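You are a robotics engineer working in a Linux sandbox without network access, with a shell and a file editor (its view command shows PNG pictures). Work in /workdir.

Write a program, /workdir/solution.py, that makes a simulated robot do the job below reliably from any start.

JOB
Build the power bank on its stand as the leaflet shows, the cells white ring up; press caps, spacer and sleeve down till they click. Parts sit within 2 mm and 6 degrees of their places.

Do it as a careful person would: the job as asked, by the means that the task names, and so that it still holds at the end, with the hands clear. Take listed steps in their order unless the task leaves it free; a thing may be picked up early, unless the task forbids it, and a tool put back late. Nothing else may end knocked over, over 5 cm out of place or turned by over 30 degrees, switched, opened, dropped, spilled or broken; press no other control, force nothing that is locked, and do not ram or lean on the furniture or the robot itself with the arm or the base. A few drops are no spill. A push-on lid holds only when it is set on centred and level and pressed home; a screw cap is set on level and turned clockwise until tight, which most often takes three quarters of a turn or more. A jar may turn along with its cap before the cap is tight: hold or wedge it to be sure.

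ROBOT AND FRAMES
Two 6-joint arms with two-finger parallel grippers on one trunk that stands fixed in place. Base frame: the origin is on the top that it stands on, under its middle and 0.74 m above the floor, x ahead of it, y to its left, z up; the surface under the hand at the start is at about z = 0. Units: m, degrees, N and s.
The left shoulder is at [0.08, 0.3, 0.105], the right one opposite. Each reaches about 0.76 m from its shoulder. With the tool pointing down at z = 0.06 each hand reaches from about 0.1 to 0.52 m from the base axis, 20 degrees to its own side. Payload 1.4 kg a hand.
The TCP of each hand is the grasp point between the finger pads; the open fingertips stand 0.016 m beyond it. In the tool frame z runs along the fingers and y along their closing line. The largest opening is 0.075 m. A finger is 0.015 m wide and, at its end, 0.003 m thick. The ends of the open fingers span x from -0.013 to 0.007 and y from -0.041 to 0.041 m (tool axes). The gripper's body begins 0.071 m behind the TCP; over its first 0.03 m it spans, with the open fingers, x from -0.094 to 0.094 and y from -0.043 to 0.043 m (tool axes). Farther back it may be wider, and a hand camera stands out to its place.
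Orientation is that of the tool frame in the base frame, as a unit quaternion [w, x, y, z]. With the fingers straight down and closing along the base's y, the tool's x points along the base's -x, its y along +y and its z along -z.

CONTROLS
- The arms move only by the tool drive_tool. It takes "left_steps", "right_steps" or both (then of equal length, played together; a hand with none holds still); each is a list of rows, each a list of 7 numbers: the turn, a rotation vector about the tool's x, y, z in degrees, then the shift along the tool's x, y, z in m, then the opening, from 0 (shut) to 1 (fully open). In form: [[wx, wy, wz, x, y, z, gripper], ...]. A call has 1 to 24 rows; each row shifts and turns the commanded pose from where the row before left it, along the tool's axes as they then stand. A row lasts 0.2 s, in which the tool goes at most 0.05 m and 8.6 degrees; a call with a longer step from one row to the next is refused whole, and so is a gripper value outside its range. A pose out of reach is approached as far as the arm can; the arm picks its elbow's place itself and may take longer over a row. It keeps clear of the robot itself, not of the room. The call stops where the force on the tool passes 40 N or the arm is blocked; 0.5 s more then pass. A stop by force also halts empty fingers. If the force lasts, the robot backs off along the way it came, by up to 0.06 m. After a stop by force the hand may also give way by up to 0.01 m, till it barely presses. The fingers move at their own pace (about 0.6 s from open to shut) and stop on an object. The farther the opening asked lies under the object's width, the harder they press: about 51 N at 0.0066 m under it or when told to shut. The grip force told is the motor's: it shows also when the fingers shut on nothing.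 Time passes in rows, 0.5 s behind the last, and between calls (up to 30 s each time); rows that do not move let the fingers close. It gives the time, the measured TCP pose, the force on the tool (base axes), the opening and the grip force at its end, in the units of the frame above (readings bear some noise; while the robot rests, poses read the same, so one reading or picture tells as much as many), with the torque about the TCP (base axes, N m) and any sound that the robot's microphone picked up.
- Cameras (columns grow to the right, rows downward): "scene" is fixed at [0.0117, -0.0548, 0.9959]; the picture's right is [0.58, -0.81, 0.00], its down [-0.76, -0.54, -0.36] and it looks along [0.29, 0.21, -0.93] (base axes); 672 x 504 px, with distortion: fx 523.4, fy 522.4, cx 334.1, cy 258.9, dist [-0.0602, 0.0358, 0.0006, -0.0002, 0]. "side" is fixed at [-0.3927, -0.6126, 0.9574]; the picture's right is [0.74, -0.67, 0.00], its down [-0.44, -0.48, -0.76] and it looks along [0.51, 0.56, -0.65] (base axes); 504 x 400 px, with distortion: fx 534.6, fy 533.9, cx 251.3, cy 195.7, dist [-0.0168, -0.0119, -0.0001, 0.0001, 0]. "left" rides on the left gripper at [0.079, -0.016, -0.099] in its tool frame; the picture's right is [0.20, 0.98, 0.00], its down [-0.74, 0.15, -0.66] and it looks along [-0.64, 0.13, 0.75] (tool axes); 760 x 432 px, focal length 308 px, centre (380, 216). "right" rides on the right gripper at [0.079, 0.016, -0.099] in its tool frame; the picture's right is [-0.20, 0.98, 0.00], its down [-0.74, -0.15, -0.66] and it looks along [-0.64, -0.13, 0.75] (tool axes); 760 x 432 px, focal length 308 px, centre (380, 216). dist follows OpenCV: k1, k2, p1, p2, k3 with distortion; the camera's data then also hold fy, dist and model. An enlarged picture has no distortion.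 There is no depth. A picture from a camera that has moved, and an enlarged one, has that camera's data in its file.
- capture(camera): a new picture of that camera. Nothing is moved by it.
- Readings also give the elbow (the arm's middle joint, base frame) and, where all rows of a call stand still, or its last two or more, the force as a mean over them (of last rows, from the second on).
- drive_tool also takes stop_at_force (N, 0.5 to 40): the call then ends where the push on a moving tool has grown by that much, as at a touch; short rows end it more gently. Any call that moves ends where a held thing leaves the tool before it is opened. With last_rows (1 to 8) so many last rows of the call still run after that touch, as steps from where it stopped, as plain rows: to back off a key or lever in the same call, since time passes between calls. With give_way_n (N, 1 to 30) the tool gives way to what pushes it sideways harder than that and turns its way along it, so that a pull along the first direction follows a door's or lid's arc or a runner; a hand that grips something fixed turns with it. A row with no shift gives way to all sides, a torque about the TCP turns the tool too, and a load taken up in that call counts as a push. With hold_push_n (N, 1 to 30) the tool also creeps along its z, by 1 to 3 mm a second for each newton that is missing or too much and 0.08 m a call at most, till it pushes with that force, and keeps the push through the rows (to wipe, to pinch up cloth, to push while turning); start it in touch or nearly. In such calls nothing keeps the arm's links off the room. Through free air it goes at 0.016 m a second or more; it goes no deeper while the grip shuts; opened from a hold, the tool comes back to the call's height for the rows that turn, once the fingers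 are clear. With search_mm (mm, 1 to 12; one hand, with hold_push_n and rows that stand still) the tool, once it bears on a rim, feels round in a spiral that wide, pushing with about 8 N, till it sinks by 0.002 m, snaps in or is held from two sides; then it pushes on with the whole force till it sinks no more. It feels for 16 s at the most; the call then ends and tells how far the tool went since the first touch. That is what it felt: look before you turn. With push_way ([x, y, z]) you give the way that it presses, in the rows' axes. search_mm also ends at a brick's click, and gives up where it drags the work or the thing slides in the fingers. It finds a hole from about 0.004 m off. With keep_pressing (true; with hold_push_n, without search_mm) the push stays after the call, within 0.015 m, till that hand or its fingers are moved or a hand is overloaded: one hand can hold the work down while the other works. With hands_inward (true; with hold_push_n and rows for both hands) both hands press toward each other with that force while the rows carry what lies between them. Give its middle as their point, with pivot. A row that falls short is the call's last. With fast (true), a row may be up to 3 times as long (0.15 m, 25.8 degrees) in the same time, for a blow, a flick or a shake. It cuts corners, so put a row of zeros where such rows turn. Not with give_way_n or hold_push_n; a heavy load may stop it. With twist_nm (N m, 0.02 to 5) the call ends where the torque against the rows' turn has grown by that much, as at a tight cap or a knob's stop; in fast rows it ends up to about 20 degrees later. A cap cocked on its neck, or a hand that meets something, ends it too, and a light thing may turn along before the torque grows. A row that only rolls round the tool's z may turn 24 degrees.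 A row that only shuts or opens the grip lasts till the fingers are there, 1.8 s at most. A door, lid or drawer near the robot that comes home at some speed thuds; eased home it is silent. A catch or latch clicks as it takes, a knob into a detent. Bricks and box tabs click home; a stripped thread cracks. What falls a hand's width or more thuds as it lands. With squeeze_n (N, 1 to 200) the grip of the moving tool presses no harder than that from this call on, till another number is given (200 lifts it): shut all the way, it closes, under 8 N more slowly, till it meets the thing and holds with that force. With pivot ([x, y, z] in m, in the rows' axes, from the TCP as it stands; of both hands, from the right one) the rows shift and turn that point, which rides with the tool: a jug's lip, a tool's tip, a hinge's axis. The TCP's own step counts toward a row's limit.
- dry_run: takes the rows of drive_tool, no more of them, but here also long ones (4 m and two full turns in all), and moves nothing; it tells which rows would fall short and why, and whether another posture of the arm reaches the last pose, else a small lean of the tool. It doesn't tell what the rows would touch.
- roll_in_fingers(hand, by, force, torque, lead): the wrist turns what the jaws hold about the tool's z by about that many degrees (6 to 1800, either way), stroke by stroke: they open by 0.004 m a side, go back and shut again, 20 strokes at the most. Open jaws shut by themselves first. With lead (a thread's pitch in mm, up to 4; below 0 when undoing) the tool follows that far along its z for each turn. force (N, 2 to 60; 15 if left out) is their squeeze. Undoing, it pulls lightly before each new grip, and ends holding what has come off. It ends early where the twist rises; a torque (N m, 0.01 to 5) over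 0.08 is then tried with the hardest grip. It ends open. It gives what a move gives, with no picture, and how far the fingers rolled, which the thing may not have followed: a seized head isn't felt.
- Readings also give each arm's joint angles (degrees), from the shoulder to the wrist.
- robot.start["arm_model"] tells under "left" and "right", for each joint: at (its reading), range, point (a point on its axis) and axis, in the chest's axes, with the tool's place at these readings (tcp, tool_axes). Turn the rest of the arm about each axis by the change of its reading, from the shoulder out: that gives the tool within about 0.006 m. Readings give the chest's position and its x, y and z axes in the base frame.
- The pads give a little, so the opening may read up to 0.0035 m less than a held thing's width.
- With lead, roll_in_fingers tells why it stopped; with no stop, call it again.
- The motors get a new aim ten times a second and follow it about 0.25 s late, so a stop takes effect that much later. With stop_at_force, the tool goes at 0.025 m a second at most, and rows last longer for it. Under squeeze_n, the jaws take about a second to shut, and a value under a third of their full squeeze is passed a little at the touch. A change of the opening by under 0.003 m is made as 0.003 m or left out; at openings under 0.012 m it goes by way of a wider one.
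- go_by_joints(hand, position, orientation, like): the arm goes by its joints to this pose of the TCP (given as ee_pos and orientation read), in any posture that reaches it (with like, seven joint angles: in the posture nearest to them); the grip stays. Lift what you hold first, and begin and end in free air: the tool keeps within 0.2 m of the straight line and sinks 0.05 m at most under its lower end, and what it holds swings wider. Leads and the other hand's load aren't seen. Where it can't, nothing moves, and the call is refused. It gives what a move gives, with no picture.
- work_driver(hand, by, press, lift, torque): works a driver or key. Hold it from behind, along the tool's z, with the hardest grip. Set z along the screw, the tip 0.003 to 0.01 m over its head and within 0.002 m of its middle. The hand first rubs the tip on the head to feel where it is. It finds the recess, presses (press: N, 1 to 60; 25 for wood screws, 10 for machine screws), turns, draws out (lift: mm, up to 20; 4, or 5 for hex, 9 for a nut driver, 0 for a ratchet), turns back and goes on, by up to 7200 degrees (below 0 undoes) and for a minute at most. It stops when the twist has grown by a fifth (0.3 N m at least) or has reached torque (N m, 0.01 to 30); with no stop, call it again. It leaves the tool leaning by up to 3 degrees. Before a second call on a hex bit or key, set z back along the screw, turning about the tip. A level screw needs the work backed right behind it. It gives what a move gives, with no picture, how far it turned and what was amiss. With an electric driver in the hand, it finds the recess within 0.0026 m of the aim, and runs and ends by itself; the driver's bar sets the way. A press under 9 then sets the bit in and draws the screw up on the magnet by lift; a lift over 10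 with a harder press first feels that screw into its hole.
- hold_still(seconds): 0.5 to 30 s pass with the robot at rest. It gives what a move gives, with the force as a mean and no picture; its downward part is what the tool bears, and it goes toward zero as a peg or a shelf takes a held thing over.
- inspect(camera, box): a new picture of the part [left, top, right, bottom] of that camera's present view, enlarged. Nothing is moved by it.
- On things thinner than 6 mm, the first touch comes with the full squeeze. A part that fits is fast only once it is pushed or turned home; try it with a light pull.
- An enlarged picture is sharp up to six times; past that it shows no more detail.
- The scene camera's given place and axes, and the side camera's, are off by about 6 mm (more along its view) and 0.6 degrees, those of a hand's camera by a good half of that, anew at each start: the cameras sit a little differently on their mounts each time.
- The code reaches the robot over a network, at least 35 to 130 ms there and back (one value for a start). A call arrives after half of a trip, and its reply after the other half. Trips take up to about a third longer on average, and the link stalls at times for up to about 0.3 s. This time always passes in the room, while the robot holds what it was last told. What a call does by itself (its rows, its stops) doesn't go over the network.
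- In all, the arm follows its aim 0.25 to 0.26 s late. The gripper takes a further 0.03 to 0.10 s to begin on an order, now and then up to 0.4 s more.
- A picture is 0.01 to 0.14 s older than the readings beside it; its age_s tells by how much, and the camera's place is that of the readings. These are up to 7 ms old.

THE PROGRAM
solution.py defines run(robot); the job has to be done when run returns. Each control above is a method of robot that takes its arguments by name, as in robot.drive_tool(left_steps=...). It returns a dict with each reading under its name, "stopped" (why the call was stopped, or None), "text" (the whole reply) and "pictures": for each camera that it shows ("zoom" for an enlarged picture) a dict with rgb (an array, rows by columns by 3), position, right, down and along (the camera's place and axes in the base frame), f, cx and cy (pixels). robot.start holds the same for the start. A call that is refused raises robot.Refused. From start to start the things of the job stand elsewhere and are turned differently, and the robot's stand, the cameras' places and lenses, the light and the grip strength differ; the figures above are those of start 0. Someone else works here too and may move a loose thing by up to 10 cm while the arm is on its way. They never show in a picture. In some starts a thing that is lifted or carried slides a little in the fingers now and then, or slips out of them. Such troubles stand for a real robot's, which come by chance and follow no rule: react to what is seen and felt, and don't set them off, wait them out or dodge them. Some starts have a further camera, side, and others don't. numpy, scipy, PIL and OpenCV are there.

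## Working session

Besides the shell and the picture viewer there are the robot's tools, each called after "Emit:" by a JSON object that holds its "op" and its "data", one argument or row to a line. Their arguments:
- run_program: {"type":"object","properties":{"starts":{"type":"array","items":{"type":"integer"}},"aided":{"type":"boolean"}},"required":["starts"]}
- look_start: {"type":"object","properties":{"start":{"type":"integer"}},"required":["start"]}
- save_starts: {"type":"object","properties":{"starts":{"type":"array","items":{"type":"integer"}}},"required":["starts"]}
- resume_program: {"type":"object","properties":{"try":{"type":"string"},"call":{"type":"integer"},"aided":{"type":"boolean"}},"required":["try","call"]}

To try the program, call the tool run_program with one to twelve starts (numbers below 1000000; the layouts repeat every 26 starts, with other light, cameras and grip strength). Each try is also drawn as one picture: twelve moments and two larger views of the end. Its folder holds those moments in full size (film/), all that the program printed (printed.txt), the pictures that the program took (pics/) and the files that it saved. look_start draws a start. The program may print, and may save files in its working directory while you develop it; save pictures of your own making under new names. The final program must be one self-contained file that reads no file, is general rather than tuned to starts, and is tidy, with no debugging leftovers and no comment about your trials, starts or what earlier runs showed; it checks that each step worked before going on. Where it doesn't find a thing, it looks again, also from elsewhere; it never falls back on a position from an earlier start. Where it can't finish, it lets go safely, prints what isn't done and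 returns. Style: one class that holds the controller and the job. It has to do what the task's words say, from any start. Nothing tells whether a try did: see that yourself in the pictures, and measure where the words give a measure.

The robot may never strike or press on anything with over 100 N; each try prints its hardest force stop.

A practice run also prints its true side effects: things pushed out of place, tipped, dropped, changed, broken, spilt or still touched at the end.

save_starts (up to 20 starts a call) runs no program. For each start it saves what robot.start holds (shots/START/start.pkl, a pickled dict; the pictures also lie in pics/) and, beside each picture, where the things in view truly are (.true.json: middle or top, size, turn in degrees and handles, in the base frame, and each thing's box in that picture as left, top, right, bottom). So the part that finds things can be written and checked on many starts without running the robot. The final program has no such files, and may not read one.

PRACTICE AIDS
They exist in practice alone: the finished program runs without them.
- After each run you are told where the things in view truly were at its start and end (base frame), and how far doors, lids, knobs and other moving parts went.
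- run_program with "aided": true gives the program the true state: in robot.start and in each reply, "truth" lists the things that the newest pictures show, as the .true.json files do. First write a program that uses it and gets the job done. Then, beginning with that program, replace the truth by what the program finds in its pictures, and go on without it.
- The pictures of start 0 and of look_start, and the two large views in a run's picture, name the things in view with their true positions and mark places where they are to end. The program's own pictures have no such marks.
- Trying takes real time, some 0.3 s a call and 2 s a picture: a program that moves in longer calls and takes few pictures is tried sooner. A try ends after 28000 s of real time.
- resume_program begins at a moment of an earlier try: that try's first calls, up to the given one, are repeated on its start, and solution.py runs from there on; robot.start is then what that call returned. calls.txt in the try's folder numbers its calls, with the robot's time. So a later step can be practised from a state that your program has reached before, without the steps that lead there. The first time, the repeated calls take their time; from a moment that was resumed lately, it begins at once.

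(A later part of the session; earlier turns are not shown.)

```bash
cd /workdir; cat src/d_vision.py
```

```text
# ---------------------------------------------------------------- pictures

TABLE_COLOUR = np.array([85.0, 125.0, 104.0], np.float32)


def table_gain(rgb):
    """Gains that bring the green table top to its usual colour; None where it doesn't show."""
    r, g, b = (pixels := rgb[::4, ::4].reshape(-1, 3).astype(np.float32)).T
    table = pixels[(g > 1.3 * r) & (g > 1.06 * b) & (b > 1.05 * r) & (g < 2.6 * r) & (g > 40) & (g < 250)]
    if len(table) < 0.04 * len(pixels):
        return None
    lit = table[table[:, 1] >= np.median(table[:, 1])]
    return TABLE_COLOUR / np.median(lit, axis=0)


def camera_pose(picture):
    axes = np.c_[picture['right'], picture['down'], picture['along']]
    return frame(Rotation.from_matrix(axes).as_matrix(), picture['position'])


def pixels(view, points):
    """Where points in the camera's axes lie in the view."""
    return points[..., :2] / np.maximum(points[..., 2:], 1e-3) * view.f + view.centre


def rays(view, where):
    where = (np.asarray(where, float) - view.centre) / view.f
    return np.concatenate([where, np.ones_like(where[..., :1])], -1)


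def inside(view, where, border=0):
    height, width = view.image.shape[:2]
    return np.all((where >= border) & (where <= [width - 1 - border, height - 1 - border]), -1)


def sample(image, where):
    where = np.asarray(where, np.float32)
    return cv2.remap(image, where[..., 0], where[..., 1], cv2.INTER_LINEAR, borderMode=cv2.BORDER_REPLICATE)


def shrunk(view, factor):
    if factor <= 1:
        return view
    image = cv2.resize(view.image, None, fx=1 / factor, fy=1 / factor, interpolation=cv2.INTER_AREA)
    return Record(image=image, f=view.f / factor, centre=(view.centre + 0.5) / factor - 0.5)


def coarsened(view):
    """The view at the size at which its colours are read."""
    if not hasattr(view, 'coarse'):
        view.coarse = shrunk(view, view.f / 1050)
    return view.coarse


def cropped(view, where, margin):
    low = np.maximum(where.min(0) - margin, 0).astype(int)
    high = (where.max(0) + margin).astype(int)
    return Record(image=view.image[low[1]:high[1], low[0]:high[0]], f=view.f, centre=view.centre - low)


def outline(view, X, shape, step, blockers=()):
    """Points on the edges that the shape shows from pose X in the camera's axes, about a step of pixels
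    apart, with their outward normals in the picture, their colour weights and the share that is in sight.
    Blockers are (pose in the camera's axes, model, margin)."""
    eye = inv(X)[:3, 3]
    lines = [(points, weights, k, True) for k, (points, weights) in enumerate(shape.bodies) if weights]
    lines += [(points, weights, 0, False) for points, weights in shape.loops
              if (eye[2] > points[0, 2]) == (points[0, 2] > 0)]
    found = []
    for points, weights, owner, hull in lines:
        seen = apply(X, points)
        where = pixels(view, seen)
        a = cv2.convexHull(where.astype(np.float32), returnPoints=False)[:, 0] if hull else np.arange(len(points))
        b = np.roll(a, -1)
        along = where[b] - where[a]
        length = np.linalg.norm(along, axis=1) + 1e-9
        count = int(np.clip(length.sum() / step, 10, 400))
        run = (np.arange(count) + 0.5) * length.sum() / count
        k = np.searchsorted(np.cumsum(length), run)
        t = 1 + (run - np.cumsum(length)[k]) / length[k]
        t = (t * seen[a[k], 2] / (t * seen[a[k], 2] + (1 - t) * seen[b[k], 2]))[:, None]
        sense = np.sign(np.sum(where[a, 0] * where[b, 1] - where[a, 1] * where[b, 0]))
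        found.append(np.c_[points[a[k]] * (1 - t) + points[b[k]] * t, sense * unit(along[k])[:, ::-1] * [1, -1],
                           np.tile(weights, (count, 1)), np.full(count, owner)])
    found = np.vstack(found)
    points, owner = found[:, :3], found[:, 8]
    shown = np.ones(len(points), bool)
    for k, bounds in enumerate(shape.bounds):
        shown &= (owner == k) | ~hidden(eye, points + unit(points - eye) * (0.03 if shape.plain else -MM), bounds, 0.15 * MM)
    seen = apply(X, points)
    clear = shown & inside(view, pixels(view, seen), 4) & (seen[:, 2] > 0.02)
    for Y, other, margin in blockers:
        ends = apply(inv(Y), seen - unit(seen) * (2.5 * margin + 0.5 * MM))
        for bounds in other.bounds:
            clear &= ~hidden(inv(Y)[:3, 3], ends, bounds, margin)
    found = found[clear]
    return found[:, :3], found[:, 3:5], found[:, 5:8], clear.sum() / max(shown.sum(), 1)


def edge_offsets(view, where, normals, weights, reach):
    """How far along each normal the best edge of the wanted colour lies, and whether there is one."""
    steps = np.arange(-reach - 3, reach + 4)
    line = where[:, None] + steps[None, :, None] * normals[:, None]
    aside = 1.5 * (normals[:, ::-1] * [-1, 1])[:, None]
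    profile = np.einsum('ijk,ik->ij', sum(sample(view.image, line + k * aside) for k in (-1, 0, 1)) / 3, weights)
    fall = (profile[:, :-4] + 2 * profile[:, 1:-3] - 2 * profile[:, 3:-1] - profile[:, 4:]) / 6
    steps = steps[3:-3]
    peak = (fall[:, 1:-1] >= fall[:, :-2]) & (fall[:, 1:-1] >= fall[:, 2:])
    score = np.where(peak, fall[:, 1:-1] * np.exp(-0.5 * (steps / (0.8 * reach)) ** 2), -1)
    i, j = np.arange(len(where)), score.argmax(1)
    before, best, after = fall[i, j], fall[i, j + 1], fall[i, j + 2]
    fine = np.clip(0.5 * (before - after) / np.minimum(before - 2 * best + after, -1e-6), -0.5, 0.5)
    return steps[j] + fine, (score[i, j] > 0) & (best > 3)


def pixel_rates(view, X, points, normals):
    """How far edge points move along their normals in the picture as the pose is nudged."""
    seen = apply(X, points)
    g = np.c_[normals, -np.sum(normals * seen[:, :2], 1) / seen[:, 2]] * view.f / seen[:, 2:] @ X[:3, :3]
    return np.c_[g, np.cross(points, g)]


def rough_pose(view, X, shape, prior, blockers):
    """The best match of the outline among poses that the prior allows, and the step of that search in pixels."""
    middle = (shape.low + shape.high) / 2
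    rates = pixel_rates(view, X, np.tile(middle, (2, 1)), np.eye(2))
    scatter = rates @ prior @ rates.T
    reach = min(3 * np.sqrt(np.linalg.eigvalsh(scatter)[-1]) + 3, 300)
    factor = max(1.0, reach / 18)
    small = shrunk(view, factor)
    smooth = cv2.GaussianBlur(small.image, (0, 0), 0.9)
    slopes = [cv2.Sobel(smooth, -1, 1, 0) / -8, cv2.Sobel(smooth, -1, 0, 1) / -8]
    span = np.arange(-round(reach / factor), round(reach / factor) + 1)
    moves = np.stack(np.meshgrid(span, span), -1).reshape(-1, 2)
    unlikely = 0.02 * np.sum(moves @ np.linalg.inv(scatter / factor ** 2 + np.eye(2)) * moves, 1)
    toward = unit(X[:3, :3].T @ apply(X, middle))
    radius = (shape.high - shape.low)[:2].max() / 2 * small.f / X[2, 3]

    def tries(sigma):
        count = min(int(2.5 * sigma * radius / 2 + 0.5), 5)
        return np.linspace(-2.5 * sigma, 2.5 * sigma, 2 * count + 1) if count else [0.0]

    best = (-np.inf, X, moves[0] * 0)
    variances, axes = np.linalg.eigh(prior[3:, 3:])
    for angle, scale in itertools.product(tries(np.sqrt(variances[-1])),
                                          tries(np.sqrt(toward @ prior[:3, :3] @ toward) / X[2, 3])):
        Y = nudge(X, np.r_[toward * scale * X[2, 3], axes[:, -1] * angle])
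        points, normals, weights, _ = outline(small, Y, shape, max(2, radius / 9), blockers)
        if len(points) < 6:
            continue
        where = pixels(small, apply(Y, points))[:, None] + moves
        score = np.zeros(len(moves))
        for w in np.unique(weights, axis=0):
            these = np.all(weights == w, 1)
            fall = sum(sample(slope @ w.astype(np.float32), where[these]) * normals[these, k, None]
                       for k, slope in enumerate(slopes))
            score += np.clip(fall, -3, 6).sum(0)
        score = score / len(points) - unlikely
        if score.max() > best[0]:
            best = (score.max(), Y, moves[score.argmax()])
    _, Y, move = best
    ray = unit(apply(Y, middle))
    swing = frame(rot(np.cross(ray, unit(rays(small, pixels(small, ray) + move)))))
    d = offset(X, Y) + prior @ rates.T @ np.linalg.solve(scatter + 1e-3 * np.eye(2), move * factor)
    Z = nudge(X, d)
    Z[:3, 3] += unit(apply(swing @ Y, middle)) * np.linalg.norm(apply(Z, middle)) - apply(Z, middle)
    return Z, factor


def fit_pose(view, X, shape, prior, blockers=()):
    """Fits the shape's edges to the view, starting from the expected pose X with its covariance.
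    Gives the pose, the information that the picture holds about it, its pull against the expectation,
    the matched share of the edges in sight, and the share that is in sight; None where next to nothing is."""
    points, normals, _, _ = outline(view, X, shape, 12, blockers)
    if len(points) < 5:
        return None
    rates = pixel_rates(view, X, points, normals)
    reach = 2.5 * np.sqrt(np.sum(rates @ prior * rates, 1).mean())
    view = cropped(view, pixels(view, apply(X, shape.corners)), 3 * reach + 20)
    Y = X
    if reach > 9:
        Y, factor = rough_pose(view, X, shape, prior, blockers)
        reach = 4 * factor
    stiffness = np.linalg.inv(prior)
    for reach in (max(reach, 4), max(reach / 1.5, 4), max(reach / 2.5, 3), max(reach / 4, 3), 3):
        level = shrunk(view, reach / 7)
        reach = int(round(min(reach, 7)))
        points, normals, weights, share = outline(level, Y, shape, 4, blockers)
        if len(points) < 8:
            return None
        where = pixels(level, apply(Y, points))
        offsets, good = edge_offsets(level, where, normals, weights, reach)
        goal = where + offsets[:, None] * normals
        for _ in range(3):
            miss = np.sum((goal - pixels(level, apply(Y, points))) * normals, 1)
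            rates = pixel_rates(level, Y, points, normals)
            w = good / (1 + (miss / (0.35 * reach)) ** 2) ** 2 * min(1.0, 60 / len(points))
            information = rates.T @ (rates * w[:, None])
            Y = nudge(Y, np.linalg.solve(information + stiffness, rates.T @ (w * miss) + stiffness @ offset(Y, X)))
    close = max(1.2, 0.3 * MM * view.f / Y[2, 3])
    return Record(pose=Y, information=information, pull=stiffness @ offset(X, Y),
                  match=np.mean(good & (np.abs(miss) < close)), share=share, count=len(points))


def cell_end(view, X):
    """Which end of a cell shows where the pose X has its top: 1 for the white ring round the nub, -1 for the
    plain metal one, and 0 where it faces away."""
    where = pixels(view, apply(X, [disc(radius, 64.3) for radius in np.linspace(2.5, 5.8, 10)]))
    if unit(inv(X)[:3, 3] - EZ * 0.064)[2] < 0.2 or not inside(view, where).all():
        return 0
    white = sample(view.image, where).min(-1)
    return np.sign(np.median(np.ptp(white, axis=0)) / white.mean() - 0.15)


def mosaic(whole, tiles, zoom):
    """One undistorted view from enlarged pictures of the same camera, evened out in brightness."""
    height, width = np.multiply(whole['rgb'].shape[:2], zoom)
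    view = Record(image=np.zeros((height, width, 3), np.float32), f=whole['f'] * zoom,
                  centre=np.array([whole['cx'], whole['cy']]) * zoom - 0.5)
    gain = table_gain(whole['rgb'])
    gain = np.ones(3) if gain is None else gain
    for tile in tiles:
        k = view.f / tile['f']
        move = np.c_[np.eye(2) * k, view.centre - k * (np.array([tile['cx'], tile['cy']]) - 0.5)]
        rgb = tile['rgb'].astype(np.float32)
        same = cv2.warpAffine(whole['rgb'], np.c_[np.eye(2) * zoom / k, (0.5 * (zoom - 1) - move[:, 2]) / k],
                              rgb.shape[1::-1], borderMode=cv2.BORDER_REPLICATE)
        rgb *= (gain * np.median((same[::6, ::6] + 1.0) / (rgb[::6, ::6] + 1.0))).astype(np.float32)
        cv2.warpAffine(rgb, move, (int(width), int(height)), view.image, borderMode=cv2.BORDER_TRANSPARENT)
    return view


# ---------------------------------------------------------------- finding things

# Ranges of log(red / green), log(blue / green) and brightness.
COLOURS = {
    'table': ((-0.56, -0.24), (-0.3, -0.09), (35, 255)),
    'card': ((0.03, 0.24), (-0.33, -0.1), (45, 230)),
    'stand': ((-0.17, -0.035), (0.02, 0.16), (50, 170)),
    'holder': ((-0.12, 0.12), (-0.12, 0.12), (0, 80)),
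    'foot cap': ((-0.2, 0.2), (-0.25, 0.2), (0, 62)),
    'plate': ((0.26, 0.65), (-0.55, -0.17), (60, 400)),
    'spacer': ((-0.1, 0.09), (-0.14, 0.02), (105, 400)),
    'cell': ((0.05, 0.8), (0.35, 1.3), (35, 400)),
    'bridge': ((0.8, 2.5), (-0.45, 0.25), (55, 400)),
    'board': ((-1.3, -0.45), (-0.7, -0.31), (35, 200)),
    'sleeve': ((-1.6, -0.25), (0.17, 1.0), (25, 400)),
    'top cap': ((-0.07, 0.05), (-0.045, 0.06), (100, 400)),
    'dust cap': ((0.42, 1.0), (-1.6, -0.65), (70, 400)),
}
BENCH = np.array([[-0.1, -0.62], [0.64, 0.82]])


def coloured(view, *names):
    """Mask of the pixels that have one of the named colours."""
    if not hasattr(view, 'tints'):
        r, g, b = cv2.split(cv2.GaussianBlur(view.image, (0, 0), 0.8) + 1)
        view.tints = cv2.merge([np.log(r / g), np.log(b / g), np.maximum(np.maximum(r, g), b)])
    return np.any([cv2.inRange(view.tints, *np.transpose(COLOURS[name])) for name in names], 0)


def lookup(view, mask, points):
    """The mask's value at points given in the camera's axes; 0 outside the view."""
    scale = view.f / np.maximum(points[..., 2], 1e-3)
    u, v = (np.rint(points[..., k] * scale + view.centre[k]).astype(int) for k in (0, 1))
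    within = (u >= 0) & (v >= 0) & (u < mask.shape[1]) & (v < mask.shape[0]) & (points[..., 2] > 0.02)
    return within * mask[v * within, u * within]


def likely_places(view, eye, kind, rest, count):
    """Places at which the resting thing's colour fills its outline and the bench shows round it, best first."""
    to_camera = inv(eye)
    corners = apply(rest, MODELS[kind].corners)
    low, high = corners.min(0), corners.max(0)
    size = (high - low)[:2] / 2
    heights = (0.8 * high[2], 0.45 * high[2]) if high[2] > 0.04 else (high[2],)
    scale = view.f / max(eye[2, 3], 0.1)
    kernel = cv2.getStructuringElement(cv2.MORPH_ELLIPSE, (2 * int(scale * min(0.013, size.min() * 1.15)) + 1,) * 2)
    ground = coloured(view, 'card') if low[2] > 0.01 and kind != 'stand' else coloured(view, 'card', 'table')
    tinted = coloured(view, kind)
    if kind == 'cell':  # from above, little but its white top shows
        own = (cv2.dilate(tinted.astype(np.uint8), kernel) > 0) & ~ground
    else:
        speck = np.ones((1, 1) if kind == 'spacer' else (2, 2), np.uint8)
        own = cv2.morphologyEx(cv2.morphologyEx(tinted.astype(np.uint8), cv2.MORPH_OPEN, speck), cv2.MORPH_CLOSE, kernel) > 0
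    way = rays(view, np.argwhere(own[::2, ::2])[:, ::-1] * 2) @ eye[:3, :3].T
    way = way[way[:, 2] < -0.1]
    pitch = np.clip(size.min() / 3, 3 * MM, 7 * MM)
    spots = np.rint((eye[:2, 3] + way[:, :2] * (heights[0] - eye[2, 3]) / way[:, 2:]) / pitch)
    spots = np.unique(spots @ [1, 1j]) * pitch
    spots = np.c_[spots.real, spots.imag, np.zeros(len(spots))]
    spots = spots[np.all((spots[:, :2] > BENCH[0]) & (spots[:, :2] < BENCH[1]), 1)]
    square = np.stack(np.meshgrid(np.linspace(-0.85, 0.85, 6), np.linspace(-0.7, 0.7, 3)), -1).reshape(-1, 2)
    border = np.array([(x, y) for x in np.linspace(-1, 1, 5) for y in (-1, 0, 1) if max(abs(x), abs(y)) == 1])
    within = np.vstack([np.c_[square * size, np.full(len(square), z)] for z in heights])
    around = [np.c_[border * (size + 7 * MM), np.full(len(border), z)] for z in (low[2], high[2])]
    yaws = np.arange(0, np.pi, 10 * DEG) if size.max() > 1.2 * size.min() else np.zeros(1)
    scores = np.zeros((len(spots), len(yaws)))
    middles = apply(to_camera, spots)[:, None].astype(np.float32)
    for k, yaw in enumerate(yaws):
        R = to_camera[:3, :3] @ rot(EZ * yaw)
        clear = np.any([lookup(view, ground, middles + ring @ R.T) for ring in around], 0).mean(1)
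        some = clear > 0.3
        spill = np.all([lookup(view, tinted, middles[some] + ring @ R.T) for ring in around], 0).mean(1)
        scores[some, k] = (lookup(view, own, middles[some] + within @ R.T).mean(1) - spill) * (0.3 + 0.7 * clear[some])
    places = []
    while len(places) < count and scores.size and scores.max() > 0.3:
        i, k = np.unravel_index(scores.argmax(), scores.shape)
        places.append(flat(*spots[i], yaws[k]))
        scores[np.linalg.norm(spots - spots[i], axis=1) < max(size.max(), 0.017)] = 0
    return places


def silhouette(view, X, shape, margin):
    """Mask of the pixels within a margin of a shape that has the pose X in the camera's axes."""
    mask, corners = np.zeros(view.image.shape[:2], np.uint8), apply(X, shape.corners)
    if corners[:, 2].min() > 0.03:
        hull = cv2.convexHull(np.rint(pixels(view, corners)).astype(np.int32))
        cv2.fillConvexPoly(mask, hull, 1)
        cv2.polylines(mask, [hull], True, 1, int(2 * margin * view.f / corners[:, 2].mean()) + 1)
    return mask > 0


def grown(mask, by):
    """The mask widened by so many pixels."""
    return cv2.distanceTransform((~mask).astype(np.uint8), cv2.DIST_L2, 3) <= by


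def colour_votes(view, kind, explained, scale):
    """How much each pixel speaks for a thing of that kind: its colour does, unless the patch is too wide or
    is explained by something else, and bare ground speaks against it. The scale is in pixels to the metre."""
    size = (MODELS[kind].high - MODELS[kind].low) * scale
    own = cv2.morphologyEx((coloured(view, kind) & ~explained).astype(np.uint8), cv2.MORPH_OPEN, np.ones((2, 2), np.uint8)) > 0
    gap, wide = min(0.011 * scale, 0.45 * size[1]), 0.8 * np.linalg.norm(np.sort(size)[:2])
    own = ~grown(~grown(own, gap), gap)
    own &= ~grown(~grown(~own, wide), 1.5 * wide)
    return np.where(own, 1, np.where(coloured(view, 'table', 'card'), -1, -0.25 * ~explained)).astype(np.float32)


def skin(shape, dice, count=120):
    """Points all over a shape, counted from its middle, and the outward area that each stands for."""
    hull = ConvexHull(shape.corners - shape.middle)
    corners = hull.points[hull.simplices]
    areas = np.linalg.norm(np.cross(corners[:, 1] - corners[:, 0], corners[:, 2] - corners[:, 0]), axis=1) / 2
    faces = np.searchsorted(np.cumsum(areas), (np.arange(count) + 0.5) * areas.sum() / count)
    return np.einsum('ij,ijk->ik', dice.dirichlet(np.ones(3), count), corners[faces]), hull.equations[faces, :3] / count


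def likely_poses(sights, shape, rests, region, apart):
    """Poses, however tilted, in which a shape covers the most votes of all the sights, with their merits, best
    first. A sight is a view, its camera's pose and its votes; the region is a box for the shape's middle."""
    dice = np.random.default_rng(0)
    points, areas = np.float32(skin(shape, dice))

    def merit(turns, middles):
        R = np.float32(np.swapaxes(turns.as_matrix(), 1, 2))
        where, facing = points @ R + np.float32(middles[:, None]), areas @ R
        lowest = where[..., 2].min(1)
        total = -(np.minimum(lowest, 0) / 0.02) ** 2 - 0.5 * np.abs(lowest) - 10 * np.abs(middles - middles.clip(*region)).sum(1)
        for view, eye, votes in sights:
            ray = where - np.float32(eye[:3, 3])
            shown = np.maximum(-np.sum(facing * unit(ray), -1), 0)
            total += np.sum(shown * lookup(view, votes, ray @ np.float32(eye[:3, :3])), 1)
        return total

    middles = [region.mean(0)]
    for view, eye, votes in sights:
        way = rays(view, dice.permutation(np.argwhere(votes > 0))[:, ::-1]) @ eye[:3, :3].T
        way = np.tile(way[way[:, 2] < -0.2], (1 + 4000 // (len(way) + 1), 1))
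        heights = region[0, 2] + np.ptp(region[:, 2]) * dice.random((len(way), 1)) ** 2
        spots = eye[:3, 3] + way * (heights - eye[2, 3]) / way[:, 2:]
        middles += list(spots[np.all(spots == spots.clip(*region), 1)][:4000])
    middles = np.array(middles)
    turns = (Rotation.from_euler('xyz', dice.normal(0, [0.15, 0.15, 20], middles.shape))
             * Rotation.from_matrix(dice.choice(rests, len(middles))[:, :3, :3]))
    scores, chosen = merit(turns, middles), []
    for _ in range(32):
        chosen.append(scores.argmax())
        scores[np.linalg.norm(middles - middles[chosen[-1]], axis=1) < 0.04] -= 0.03
        scores[chosen[-1]] = -np.inf
    turns, middles, parents = turns[chosen], middles[chosen], np.repeat(np.arange(32), 40)
    for scale in np.geomspace(1, 0.06, 22):
        steps = dice.normal(0, scale, (len(parents), 6)) * dice.random((len(parents), 6)) ** 2 * np.repeat([0.025, 0.7], 3)
        steps[::40] = 0
        turns, middles = Rotation.from_rotvec(steps[:, 3:]) * turns[parents], middles[parents] + steps[:, :3]
        scores = merit(turns, middles)
        best = np.arange(32) * 40 + scores.reshape(32, 40).argmax(1)
        best = best[np.argsort(-scores[best])]
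        turns, middles, scores = turns[best], middles[best], scores[best]
    return [(frame(turns[k].as_matrix(), middles[k]) @ shift(*-shape.middle), scores[k]) for k in range(32)
            if np.all(np.linalg.norm(middles[:k] - middles[k], axis=1) > apart)]
```

```bash
cd /workdir; cat src/f_job.py src/c_shapes.py src/e_room.py
```

```text
# ---------------------------------------------------------------- the job

DOWN = turn(EY, np.pi)
FLIPS = np.array([np.eye(4), turn(EZ, np.pi)])
TIP = 16 * MM


def resting(kind, axis, degrees):
    """The pose of a part that lies on the table, turned over about the axis, with its middle over the origin."""
    over = turn(axis, degrees * DEG)
    corners = apply(over, MODELS[kind].corners)
    return shift(*-(corners.min(0) + corners.max(0))[:2] / 2, -corners[:, 2].min()) @ over


def grips(width, tips, along=(0,), leans=range(-30, 41, 10), bite=0.0, spin=0, roll=0, cost=0):
    """Grips on a part that rests rolled about its length: how wide it is there, the fingertips' heights and
    their places along it (mm). The fingers close across the part turned by spin, and lean about a point that
    is a bite behind their tips (degrees)."""
    return [Record(pose=flat(x * MM, 0, (z + max(bite, 4 * abs(np.sin(lean * DEG)))) * MM, spin * DEG)
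                   @ turn(EY, -lean * DEG) @ DOWN @ shift(z=bite * MM - TIP),
                   width=width * MM, roll=roll, cost=cost + abs(x) / 10)
            for z in tips for x in along for lean in leans]


def part(kind, seats=(), lead=0, sink=0, fitting=(), carrying=(), turning=(), squeeze=0, guides=(), press=None,
         waits=0.0, tumbles=(), twins=(0, 180)):
    """A part's data, lengths in mm. Seats: x and z on the stand. Lead: how high over its seat it first meets
    its place. Sink: how far it then goes in by the shoulder alone. Its grips serve for fitting it, only for
    carrying it, or only for turning it over between the hands. Guides: the parts that show its place.
    Press: 'held', or the height and the gap at which the fingertips press it home. Waits: the height at which
    it is laid out. Tumbles: the turns after which it also lies still."""
    shape, holds = MODELS[kind], [*fitting, *carrying, *turning]
    middle = shift(z=shape.bodies[0][0][:, 2].mean())
    return Record(kind=kind, seats=[shift(x * MM, 0, z * MM) for x, z in seats], lead=lead * MM, sink=sink * MM,
                  grips=np.array([inv(resting(kind, EX, hold.roll)) @ hold.pose for hold in holds]),
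                  widths=np.array([hold.width for hold in holds]), costs=np.array([hold.cost for hold in holds]),
                  fitting=slice(len(fitting)), upright=slice(len(fitting) + len(carrying)), squeeze=squeeze,
                  guides=guides, press=press, waits=shift(z=waits * MM), thin=shape.high[2] < 0.02,
                  rests=[np.eye(4)] + [resting(kind, *tumble) for tumble in tumbles],
                  twins=[middle @ turn(EX, a * DEG) @ inv(middle) for a in twins])


def overturned(width, tips, thickness, along=(0, -32, 32)):
    """The grips on a long part that lies upside down or on its side."""
    return grips(width, [tips], along, roll=180) + grips(thickness, [width - 12], along[:1], roll=90, cost=2)


ALONG = (0, -32, 32)
PARTS = {p.kind: p for p in (
    part('stand', twins=[0]),
    part('holder', twins=[0]),
    part('foot cap', [(0, 14)], 4.5, 1.5, grips(29.4, [2.6], ALONG), [], overturned(29.4, 3, 9.8),
         20, ('stand',), (5, 0), waits=13, tumbles=[(EX, 180)]),
    part('plate', [(0, 19)], 7.5, 1, grips(21.4, [-0.6], ALONG), [], overturned(21.4, 0, 3),
         15, ('stand',), waits=13, tumbles=[(EX, 180)]),
    part('spacer', [(0, 21)], 6, 4, grips(22.2, [10]), grips(22.2, [10], ALONG[1:]),
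         grips(22.2, [10], ALONG, roll=180) + grips(22, [10], (-10.5, 10.5), roll=90),
         30, ('stand',), 'held', tumbles=[(EX, 90)], twins=(0, 90, 180, 270)),
    part('cell', [(x, 22) for x in ROW], 21, 6, grips(18.4, [50], leans=range(-100, 101, 10), bite=6), [],
         grips(18.4, [50], leans=range(-105, 106, 15), bite=6, roll=180),
         25, ('spacer', 'stand', 'cell'), tumbles=[(EY, 90)]),
    part('bridge', [(0, 79.5)], 7.5, 6, grips(25.4, [3.5], ALONG), [], overturned(25.4, 3, 10.3),
         25, ('spacer', 'stand', 'cell'), waits=2.5),
    part('board', [(0, 89.8)], 4.7, 2, grips(18.5, [-1.7], ALONG) + grips(6.6, [3.5], PORTS, cost=2), [],
         overturned(18.5, 5, 2.5), 15, ('bridge', 'stand'), waits=13),
    part('sleeve', [(0, 19)], 71, 6, grips(29.4, [60, 46, 33]) + grips(29.4, [25], leans=(0, 10), cost=1), grips(29.4, [60], ALONG[1:]), [],
         30, ('bridge', 'stand', 'board'), 'held', tumbles=[(EX, 90)]),
    part('top cap', [(0, 101.5)], 4, 2, grips(29.4, [3.8], ALONG), grips(29.4, [1.5], ALONG), overturned(29.4, 1, 7),
         20, ('sleeve', 'stand'), (7, 14), tumbles=[(EX, 180)]),
    part('dust cap', [(x, 103.5) for x in PORTS], 5, 3, grips(12, [5]),
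         grips(12, [3]) + grips(20, [4], leans=range(-60, 61, 10), spin=90, cost=1), grips(6, [5.6], roll=180),
         15, ('top cap', 'sleeve'), (9, 0), tumbles=[(EX, 59), (EX, 90), (EX, 180)]))}

# Where there is no room for a straight grip, the fingers come askew, and the part gives way as they close.
SKEW_ANGLES = np.array([*itertools.product((0, -15, 15), (0, -18, 18)), (-30, 0), (30, 0)])
SKEWS = np.array([shift(z=TIP) @ turn(EX, a) @ turn(EZ, b) @ shift(z=-TIP) for a, b in SKEW_ANGLES * DEG])
SKEW_COSTS = np.abs(SKEW_ANGLES).sum(1) / 3
MEETINGS = np.array([flat(x, y, 0.19, yaw * DEG) @ turn(EY, -lean * DEG) @ DOWN @ turn(EZ, roll * DEG)
                     for x in (0.23, 0.29) for y in (-0.05, 0.05) for yaw in range(-90, 91, 30)
                     for lean in (40, 65, 90) for roll in range(-90, 91, 30)])
PASSING = 30
LOOKALIKES = (('spacer', 'top cap'), ('foot cap', 'holder', 'fingers'))
PEEKS = np.array([turn(EZ, yaw * DEG) @ turn(EY, lean * DEG) @ DOWN @ shift(0.015, 0, -0.09)
                  for yaw in range(0, 360, 20) for lean in (-30, -15, 0, 15, 30)])
SEARCH_ORDER = ['stand', 'plate', 'sleeve', 'top cap', 'bridge', 'board', 'spacer', 'holder', 'foot cap',
                *['dust cap'] * 2, *['cell'] * 5]

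# The sleeve is too wide to be gripped as it lies. One finger dips into an open end, under the upper wall,
# and tips it up about its far edge till the wall is in line with the fingers and can be pinched.
ENDS = np.array([np.eye(4), shift(z=86 * MM) @ turn(EY, np.pi)])
RIM, FAR_EDGE, BITE = shift(0, 14.1 * MM, 86 * MM), shift(y=-14.7 * MM), 20 * MM
DIPS = np.array([28, 35, 42]) * DEG
PINCHES = np.array([shift(x * MM, 0, -BITE) @ turn(EY, lean * DEG) @ DOWN @ flip @ shift(z=-TIP)
                    for x in (-22, 0, 22) for lean in range(-45, 46, 15) for flip in FLIPS])


def hooking(dip, share):
    """In the lying sleeve's axes: where a pinch is counted from, when that share of the tipping is done."""
    tipped = FAR_EDGE @ turn(EX, -share * dip) @ inv(FAR_EDGE)
    return tipped @ RIM @ turn(EX, (share - 1) * dip) @ shift(y=(1 - share) * BITE * np.tan(dip) / 2)


BEFORE, HOOKED, TIPPED = (np.array([hooking(dip, share) @ shift(z=back) @ PINCHES for dip in DIPS])
                          for share, back in ((0, BITE + 14 * MM), (0, 0), (1, 0)))
HOOK_COSTS = np.array([[-6], [-4], [4]]) + (PINCHES[:, 0, 3] / 0.025) ** 2

SIGNS = {'left': np.array([-1, 1, 1, 1, 1, -1]), 'right': np.array([1, 1, 1, 1, -1, 1])}
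FRICTION = np.array([0.4, 1.0, 0.75, 0.55, 0.45, 0.35]) * DEG
SCATTER = np.array([0.1, 0.2, 0.27, 0.15, 0.08, 0.13]) * DEG
BACK = np.array([1.3, 1.5, 1.8, 1.5, 1.3, 1.5]) * DEG
OFFSETS = np.array([1.6, 0.8, 1.0, 3, 2, 3.5]) * DEG
DRIFT = np.array([0.15, 0.35, 0.2, 0.2, 0.15, 0.15]) * DEG
PLAY = 0.1 * DEG
SHOULDER_ONLY = np.eye(6)[1]
STILL, SLIP = np.zeros((6, 6)), spread(4, 0.1, 4, 0.5, 7, 0.3)
SHOVE = spread(6, 6, 0.1, 0.1, 0.1, 3)
LOOKOUTS = ((60, 60), (-45, 60), (60, -45), (0, 0), (-80, 30), (30, -80))


def symmetries(kind, X):
    """The turns about its own axis after which a thing at pose X looks the same and can be gripped."""
    if kind == 'cell':
        level = np.arctan2(X[2, 1], X[2, 0])
        return np.array([turn(EZ, level + a * DEG) for a in range(0, 360, 15 if abs(X[2, 2]) > 0.7 else 180)])
    return FLIPS[:1] if kind == 'sleeve' and X[2, 2] < 0.7 else FLIPS


def laid(part, X):
    """The poses in which a part lies still on the table, at the place and in the direction that it has at pose X."""
    shape = MODELS[part.kind]
    long = np.argmax(shape.high - shape.low)
    return [flat(*apply(X, shape.middle)[:2], 0, np.arctan2(*X[1::-1, long]) - np.arctan2(*rest[1::-1, long])) @ flip @ rest
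            for rest in part.rests for flip in FLIPS[:1 + (abs(rest[2, 2]) < 0.9)]]


def depth_of(X, shape, grip):
    """How far the fingertips reach down beside a thing at pose X."""
    return apply(X, shape.corners)[:, 2].max() - apply(X @ grip, EZ * TIP)[2] + 5 * MM * np.sin(tilt_of(X @ grip @ DOWN))


def upward(X):
    """The steepest way along which the fingers of a tool at pose X can be drawn off what lies between them."""
    return unit(EZ - X[:3, 1] * X[2, 1])


def tip_height(X, width):
    """The height of the lower fingertip (with a negative width, of the upper one), for arrays of tool poses."""
    return X[..., 2, 3] + TIP * X[..., 2, 2] - np.abs(X[..., 2, 1]) * width / 2 - np.abs(X[..., 2, 0]) * 4 * MM


def touching(X):
    """The tool pose X, shifted till the lowest part of its closed fingertips is at the origin."""
    corners = apply(X, [(6 * MM, 0, TIP), (-5 * MM, 0, TIP)])
    return frame(p=-corners[corners[:, 2] < corners[:, 2].min() + MM].mean(0)) @ X


RAKES = np.array([shift(z=2.5 * MM) @ touching(turn(EZ, yaw * DEG) @ turn(EY, lean * DEG) @ turn(EX, roll * DEG) @ DOWN)
                  for yaw in range(0, 360, 15) for lean in range(-30, 31, 15) for roll in range(-48, 49, 12)])
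CLOSED_FINGERS = np.array([(x, y * (2.5 + 0.2 * up), 16 - up) for up in range(0, 33, 4) for x in (7, -5 - up) for y in (-1, 1)]) * MM


def lever(shape):
    """How far from its middle a part's fit is felt."""
    return min(1.8 * (shape.high[0] - shape.high[1]), 0.048)


def sideways(miss, shape):
    """How far a miss puts the worse end of a part aside."""
    return np.hypot(miss[0], abs(miss[1]) + lever(shape) * abs(miss[5]))


def excess(amount, scale):
    return (np.maximum(amount, 0) / scale) ** 2


def eased(count):
    return (1 - np.cos(np.arange(1, count + 1) * np.pi / count)) / 2


def best_turns(rates, miss):
    """The joint turns, the shoulder's left out, that promise the least miss when their own scatter is counted."""
    options = []
    for chosen in itertools.product((0, 1), (0,), (0, 1), (0, 1), (0, 1), (0, 1)):
        A = rates * chosen
        turns = -np.linalg.solve(A.T @ A + 20 * np.eye(6), A.T @ miss)
        if any(chosen):
            options.append((np.sum((miss + A @ turns) ** 2) + 0.4 * np.sum((A * SCATTER) ** 2), turns * chosen))
    return min(options, key=lambda option: option[0])[1]


def level_spread(X, *sigma):
    """A spread along the base's axes, carried into those of the pose X."""
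    A = adjoint(frame(X[:3, :3].T))
    return A @ spread(*sigma) @ A.T


def finger_spread(X, cov):
    """A spread about the fingertips along the tool's axes, carried into those of a thing held at pose X."""
    A = adjoint(inv(X) @ shift(z=TIP - 4 * MM))
    return A @ cov @ A.T


# ---------------------------------------------------------------- the parts

def model(bodies, loops=(), plain=False):
    """A thing as convex bodies and level loops on the first of them. Each comes with the colour
    weights under which its inside is brighter than its surroundings (None: its outline is unused).
    The bodies of a plain thing don't show against each other."""
    corners = np.vstack([points for points, _ in bodies])
    return Record(bodies=bodies, loops=loops, plain=plain, bounds=[planes(points) for points, _ in bodies],
                  corners=corners[ConvexHull(corners).vertices], low=corners.min(0), high=corners.max(0),
                  middle=(corners.min(0) + corners.max(0)) / 2)


def jaws(width):
    """Both fingers and the gripper's body in the tool's axes."""
    tip = [(5.8, 0, 16), (-4.6, 0, 16), (7, 1.7, 15.4), (6.8, 2.73, 15), (-4.6, 2, 15.4),
           (5, 0, -3), (-21.3, 0, -3), (6.8, 5.9, -3), (-19, 4, -3)]
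    root = [(7.5, 0, -2), (-21, 0, -2), (7.5, 6.5, -2), (-21, 6.5, -2), (-55, 0, -32),
            (7.5, 0, -57), (-95, 0, -45), (-95, 30, -45), (7.5, 31, -45), (7.5, 31, -57)]
    return model([((np.array(points) * MM + EY * (width / 2 + 0.18 * MM)) * [1, side, 1], weights)
                  for points, weights in ((tip, DARK), (root, None)) for side in (1, -1)] +
                 [(slab(104, 90, 1, -80, -56, x=-43, steps=1), None)])


DARK, LIGHT = (-0.25, -0.45, -0.3), (0.7, -0.1, 0.4)
ROW = np.arange(-2, 3) * 21.0
PINS, PORTS = (-47.0, 47.0), (-26.0, 26.0)
MODELS = {
    'stand': model([(slab(150.1, 80.1, 5.4, 13.4, 13.8), (-0.1, -0.9, 1))],
                   [(rounded(121, 37.4, 16.4, 17), (0.5, 0.5, 0)), (rounded(114.8, 30.8, 13.1, 16.5), (-0.5, -0.5, 0))]),
    'holder': model([(slab(167.4, 43, 3, 0, 16), DARK)], [(disc(11, 16, x, steps=8, phase=0.5), DARK) for x in ROW * 32 / 21]),
    'foot cap': model([(np.vstack([slab(113.4, 29.4, 12.6, 0, 4.5, 0.6), slab(109.6, 26, 11, 5, 9.8, 0.3)]),
                        (-0.4, -0.4, -0.2))]),
    'plate': model([(slab(105.2, 21.4, 8.8, 0, 1.2), (1, -0.6, -0.4))] +
                   [(np.vstack([disc(5.8, 1.2, x), disc(5.2, 3, x)]), (-0.9, 0.1, 0.8)) for x in ROW]),
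    'spacer': model([(slab(106.2, 22.2, 8.9, 0, 22, 0.25, steps=3), LIGHT)],
                    [(disc(9.8, 22, x, steps=12, phase=0.5), DARK) for x in ROW]),
    'cell': model([(np.vstack([disc(8.7, 0), disc(9.2, 0.5), disc(9.2, 63.4), disc(8.9, 63.8)]), (0.5, -1, 0.6)),
                   (np.vstack([disc(4.1, 64), disc(4.1, 65)]), None)], [(disc(7.33, 64.2), (0, 1, 0))]),
    'bridge': model([(slab(109.6, 25.4, 10.7, 0, 10.3, 1), (1, -1, 0))],
                    [(rounded(6.2, 12.2, 1, 10.4, x), (0, 0.5, 0.5)) for x in ROW]),
    'board': model([(slab(101.8, 18.5, 5.8, 0, 1.6), (-1, 0.7, -0.2))] +
                   [(slab(14.2, 6.6, 0.3, 1.6, 10.2, 0, x, steps=1), None) for x in PORTS],
                   [(disc(1.85, 1.6, x), (1, -0.6, 0)) for x in PINS] +
                   [(rounded(12.6, 5, 0.1, 10.2, x, steps=1), DARK) for x in PORTS]),
    'sleeve': model([(slab(113.4, 29.4, 12.6, 0, 86), (-0.4, -0.6, 1))] +
                    [(slab(60.4, 0.1, 0.01, 35.7, 54, y=y, steps=1), (0.6, 0, -0.6)) for y in (-14.65, 14.65)],
                    [(rounded(111, 27, 11.4, z), (0.3, 0, -1)) for z in (0, 86)]),
    'top cap': model([(slab(113.4, 29.4, 12.6, 3.2, 7, 0.45), LIGHT), (slab(109.6, 26, 11, 0, 3.2), None)],
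                     [(rounded(15.4, 7.4, 0.1, 7, x, steps=1), DARK) for x in PORTS] + [(disc(4.5, 7.5), DARK)]),
    'dust cap': model([(slab(20, 12, 2.6, 5, 9, 0.4), (1, -0.4, -0.6)), (slab(13.7, 6, 0.5, 0, 5), (1, -0.4, -0.6))],
                      plain=True),
}


# ---------------------------------------------------------------- the room

GRID = 6 * MM
LEVELS = np.arange(0, 0.34, 0.01)
COLUMNS = np.stack(np.meshgrid(*(np.arange(a, b, GRID) for a, b in BENCH.T), indexing='ij'), -1)
FEET = np.dstack([COLUMNS, np.zeros(COLUMNS.shape[:2])])
FIXTURES = [(shift(), 0.05, 0.03), (shift(), 0.025, 1.0)] + [(frame(p=base), 0.04, 0.15) for base in BASES.values()]
BASE_BOX, UPPER_ARM_RADIUS, POLE_CONE = np.array([0.041, 0.116, 0.057]), 0.053, (0.068, 0.36)
ARM_BALLS = np.array([(0.45, 0.55, 0, 0, 0, 0.04), (0, 1, 0, 0, 0, 0.05), (0, 0.75, 0.25, 0, 0, 0.04), (0, 0.5, 0.5, 0, 0, 0.04),
                      (0, 0.25, 0.75, 0, 0, 0.04), (0, 0, 1, 0, 0, 0.045), (0, 0, 0, 0, 1, 0.048)])
ROUGH_HAND = np.array([(0, 0, -10, 45, 0), (-15, 0, -60, 55, 0), (-65, 0, -60, 55, 0), (65, 0, -95, 35, 0),
                       (-44, 0, -125, 35, 0), (-44, 0, -185, 42, 0)]) * MM
HAND_CORNERS = np.array([(x, y, z) for x, w, z in ((97, 25, -88), (-95, 45, -45), (7, 45, -55), (-80, 20, -200))
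                         for y in (-w, w)]) * MM


def free_heights(view, eye, ground):
    """For each column of the bench, the lowest level through which the view sees bare ground."""
    to_camera = inv(eye)
    feet = apply(to_camera, FEET).astype(np.float32)
    heights = np.full(COLUMNS.shape[:2], np.inf)
    for z in LEVELS[LEVELS < eye[2, 3] - 0.03][::-1]:
        heights[lookup(view, ground, feet + (z * to_camera[:3, 2]).astype(np.float32))] = z
    return heights


def distance_field(heights):
    """Distances to whatever stands on the bench. What no view looks through is taken to lean back
    like the leaflets; a row in which no table shows is a wall."""
    heights = heights.copy()
    x, y = COLUMNS[..., 0], COLUMNS[..., 1]
    bare = heights == 0
    far_edge = np.where(bare, x, -np.inf).max(0)
    behind = np.maximum(x - np.maximum(grey_opening(far_edge, 25), 0.42), 0)
    heights = np.minimum(heights, np.maximum(0.03 + 2.2 * behind, np.where(x < 0.4, 0.06, 0.13 * (x < far_edge))))
    heights[(x < 0) | (np.min([np.hypot(*(COLUMNS - X[:2, 3]).T).T for X, _, _ in FIXTURES], 0) < 0.1)] = 0
    heights[y > y[:, bare.sum(0) > 10].max() - GRID] = np.inf
    across = np.stack([cv2.distanceTransform((heights <= z).astype(np.uint8), cv2.DIST_L2, 5) for z in LEVELS], -1)
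    across = np.minimum(across, 100) * GRID
    return np.stack([np.hypot(across, np.maximum(z - LEVELS - 0.005, 0)).min(-1) for z in LEVELS], -1) - np.maximum(
        heights[..., None].clip(0, 1) - LEVELS, 0) / 3


def room_distance(field, points):
    where = np.concatenate([(points[..., :2] - BENCH[0]) / GRID, points[..., 2:] / LEVELS[1]], -1)
    return map_coordinates(field, np.moveaxis(where, -1, 0), order=1, mode='nearest')


def prism_distance(X, half, height, points):
    """Signed distance of points from an upright prism with round ends that stands at pose X."""
    p = apply(inv(X), points)
    radius = min(half[1], 0.013) if half[0] > half[1] else half[1]
    a, b = np.abs(p[..., 0]) - half[0] + radius, np.abs(p[..., 1]) - half[1] + radius
    side = np.hypot(np.maximum(a, 0), np.maximum(b, 0)) + np.minimum(np.maximum(a, b), 0) - radius
    up = np.abs(p[..., 2] - height / 2) - height / 2
    return np.hypot(np.maximum(side, 0), np.maximum(up, 0)) + np.minimum(np.maximum(side, up), 0)


def hand_balls(hand, width):
    """Balls (x, y, z, radius, room to spare) that cover the gripper and the way of its closing fingers, in the tool's axes."""
    finger = np.array([(x, y, z, r, spare) for xs, y, z, r, spare in (
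        ((-3, 4), 1.4, 14.5, 1.5, 0), ((-11, -3, 5), 2, 6, 2, 0), ((-18, -7, 4), 3, -3, 3, 0),
        ((-29, -14, 1), 6, -16, 6, 1), ((-45, -24, -3), 11, -32, 11, 3), ((-80, -45, -8), 14, -50, 14, 4)) for x in xs]) * MM
    body = [(x, y, -64, 18, 5) for x in (-77, -44, -11) for y in (-27, 0, 27)]
    body += [(-29, 0, -16, 6, 1), (-45, 0, -32, 11, 3), (-80, 0, -50, 14, 4),
             (79, -16 * np.sign(hand.base[1]), -99, 20, 5), (50, 0, -90, 16, 5), (20, 0, -85, 16, 5),
             (-44, 0, -100, 30, 6), (-44, 0, -135, 30, 6), (-44, 0, -166, 36, 8), (-44, 0, -200, 36, 8)]
    finger[:, 1] += width / 2
    return np.vstack([finger, finger * [1, -1, 1, 1, 1], np.array(body) * MM])


def placed(X, balls):
    """The centres of the balls for arrays of tool poses."""
    return balls[:, :3] @ np.swapaxes(X[..., :3, :3], -1, -2) + X[..., None, :3, 3]


def mount_distance(points):
    """Signed distance of points from the zones round the arms' bases and the pole that the robot keeps its hands out of."""
    over = np.array([np.abs(points - base) - BASE_BOX for base in BASES.values()])
    boxes = np.linalg.norm(np.maximum(over, 0), axis=-1) + np.minimum(over.max(-1), 0)
    return np.minimum(boxes.min(0), np.hypot(points[..., 0], points[..., 1]) - POLE_CONE[0] + POLE_CONE[1] * points[..., 2])


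def body_room(hand, q):
    """How far the commanded postures keep the open hand from where the robot stops it for its own body's sake."""
    balls = hand_balls(hand, OPEN)
    X, joints = chain(hand.base, q)
    p, shoulder, arm = placed(X, balls), joints[..., :1, :], joints[..., 1:2, :] - joints[..., :1, :]
    along = np.clip(np.sum((p - shoulder) * arm, -1, keepdims=True) / UPPER_ARM ** 2, 0, 1)
    gap = np.linalg.norm(p - shoulder - along * arm, axis=-1) - UPPER_ARM_RADIUS
    return (np.minimum(gap, mount_distance(p)) - balls[:, 3]).min(-1)


def load_balls(X, shape):
    """Balls on the surface of a held thing."""
    counts = np.ceil((shape.high - shape.low) / 0.028).astype(int) + 1
    r = 2 * MM
    points = list(itertools.product(*(np.linspace(a + r, b - r, n) for a, b, n in zip(shape.low, shape.high, counts))))
    return np.c_[apply(X, points), np.full(len(points), r), np.zeros(len(points))]


def arm_balls(base, q, carried):
    """Centres, radii and wanted spare room of the balls that the tool carries and of those on the arm."""
    X, joints = chain(base, q)
    return (np.concatenate([placed(X, carried), ARM_BALLS[:, :5] @ joints], -2), np.r_[carried[:, 3], ARM_BALLS[:, 5]],
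            np.r_[carried[:, 4], np.full(len(ARM_BALLS), 0.01)])
```

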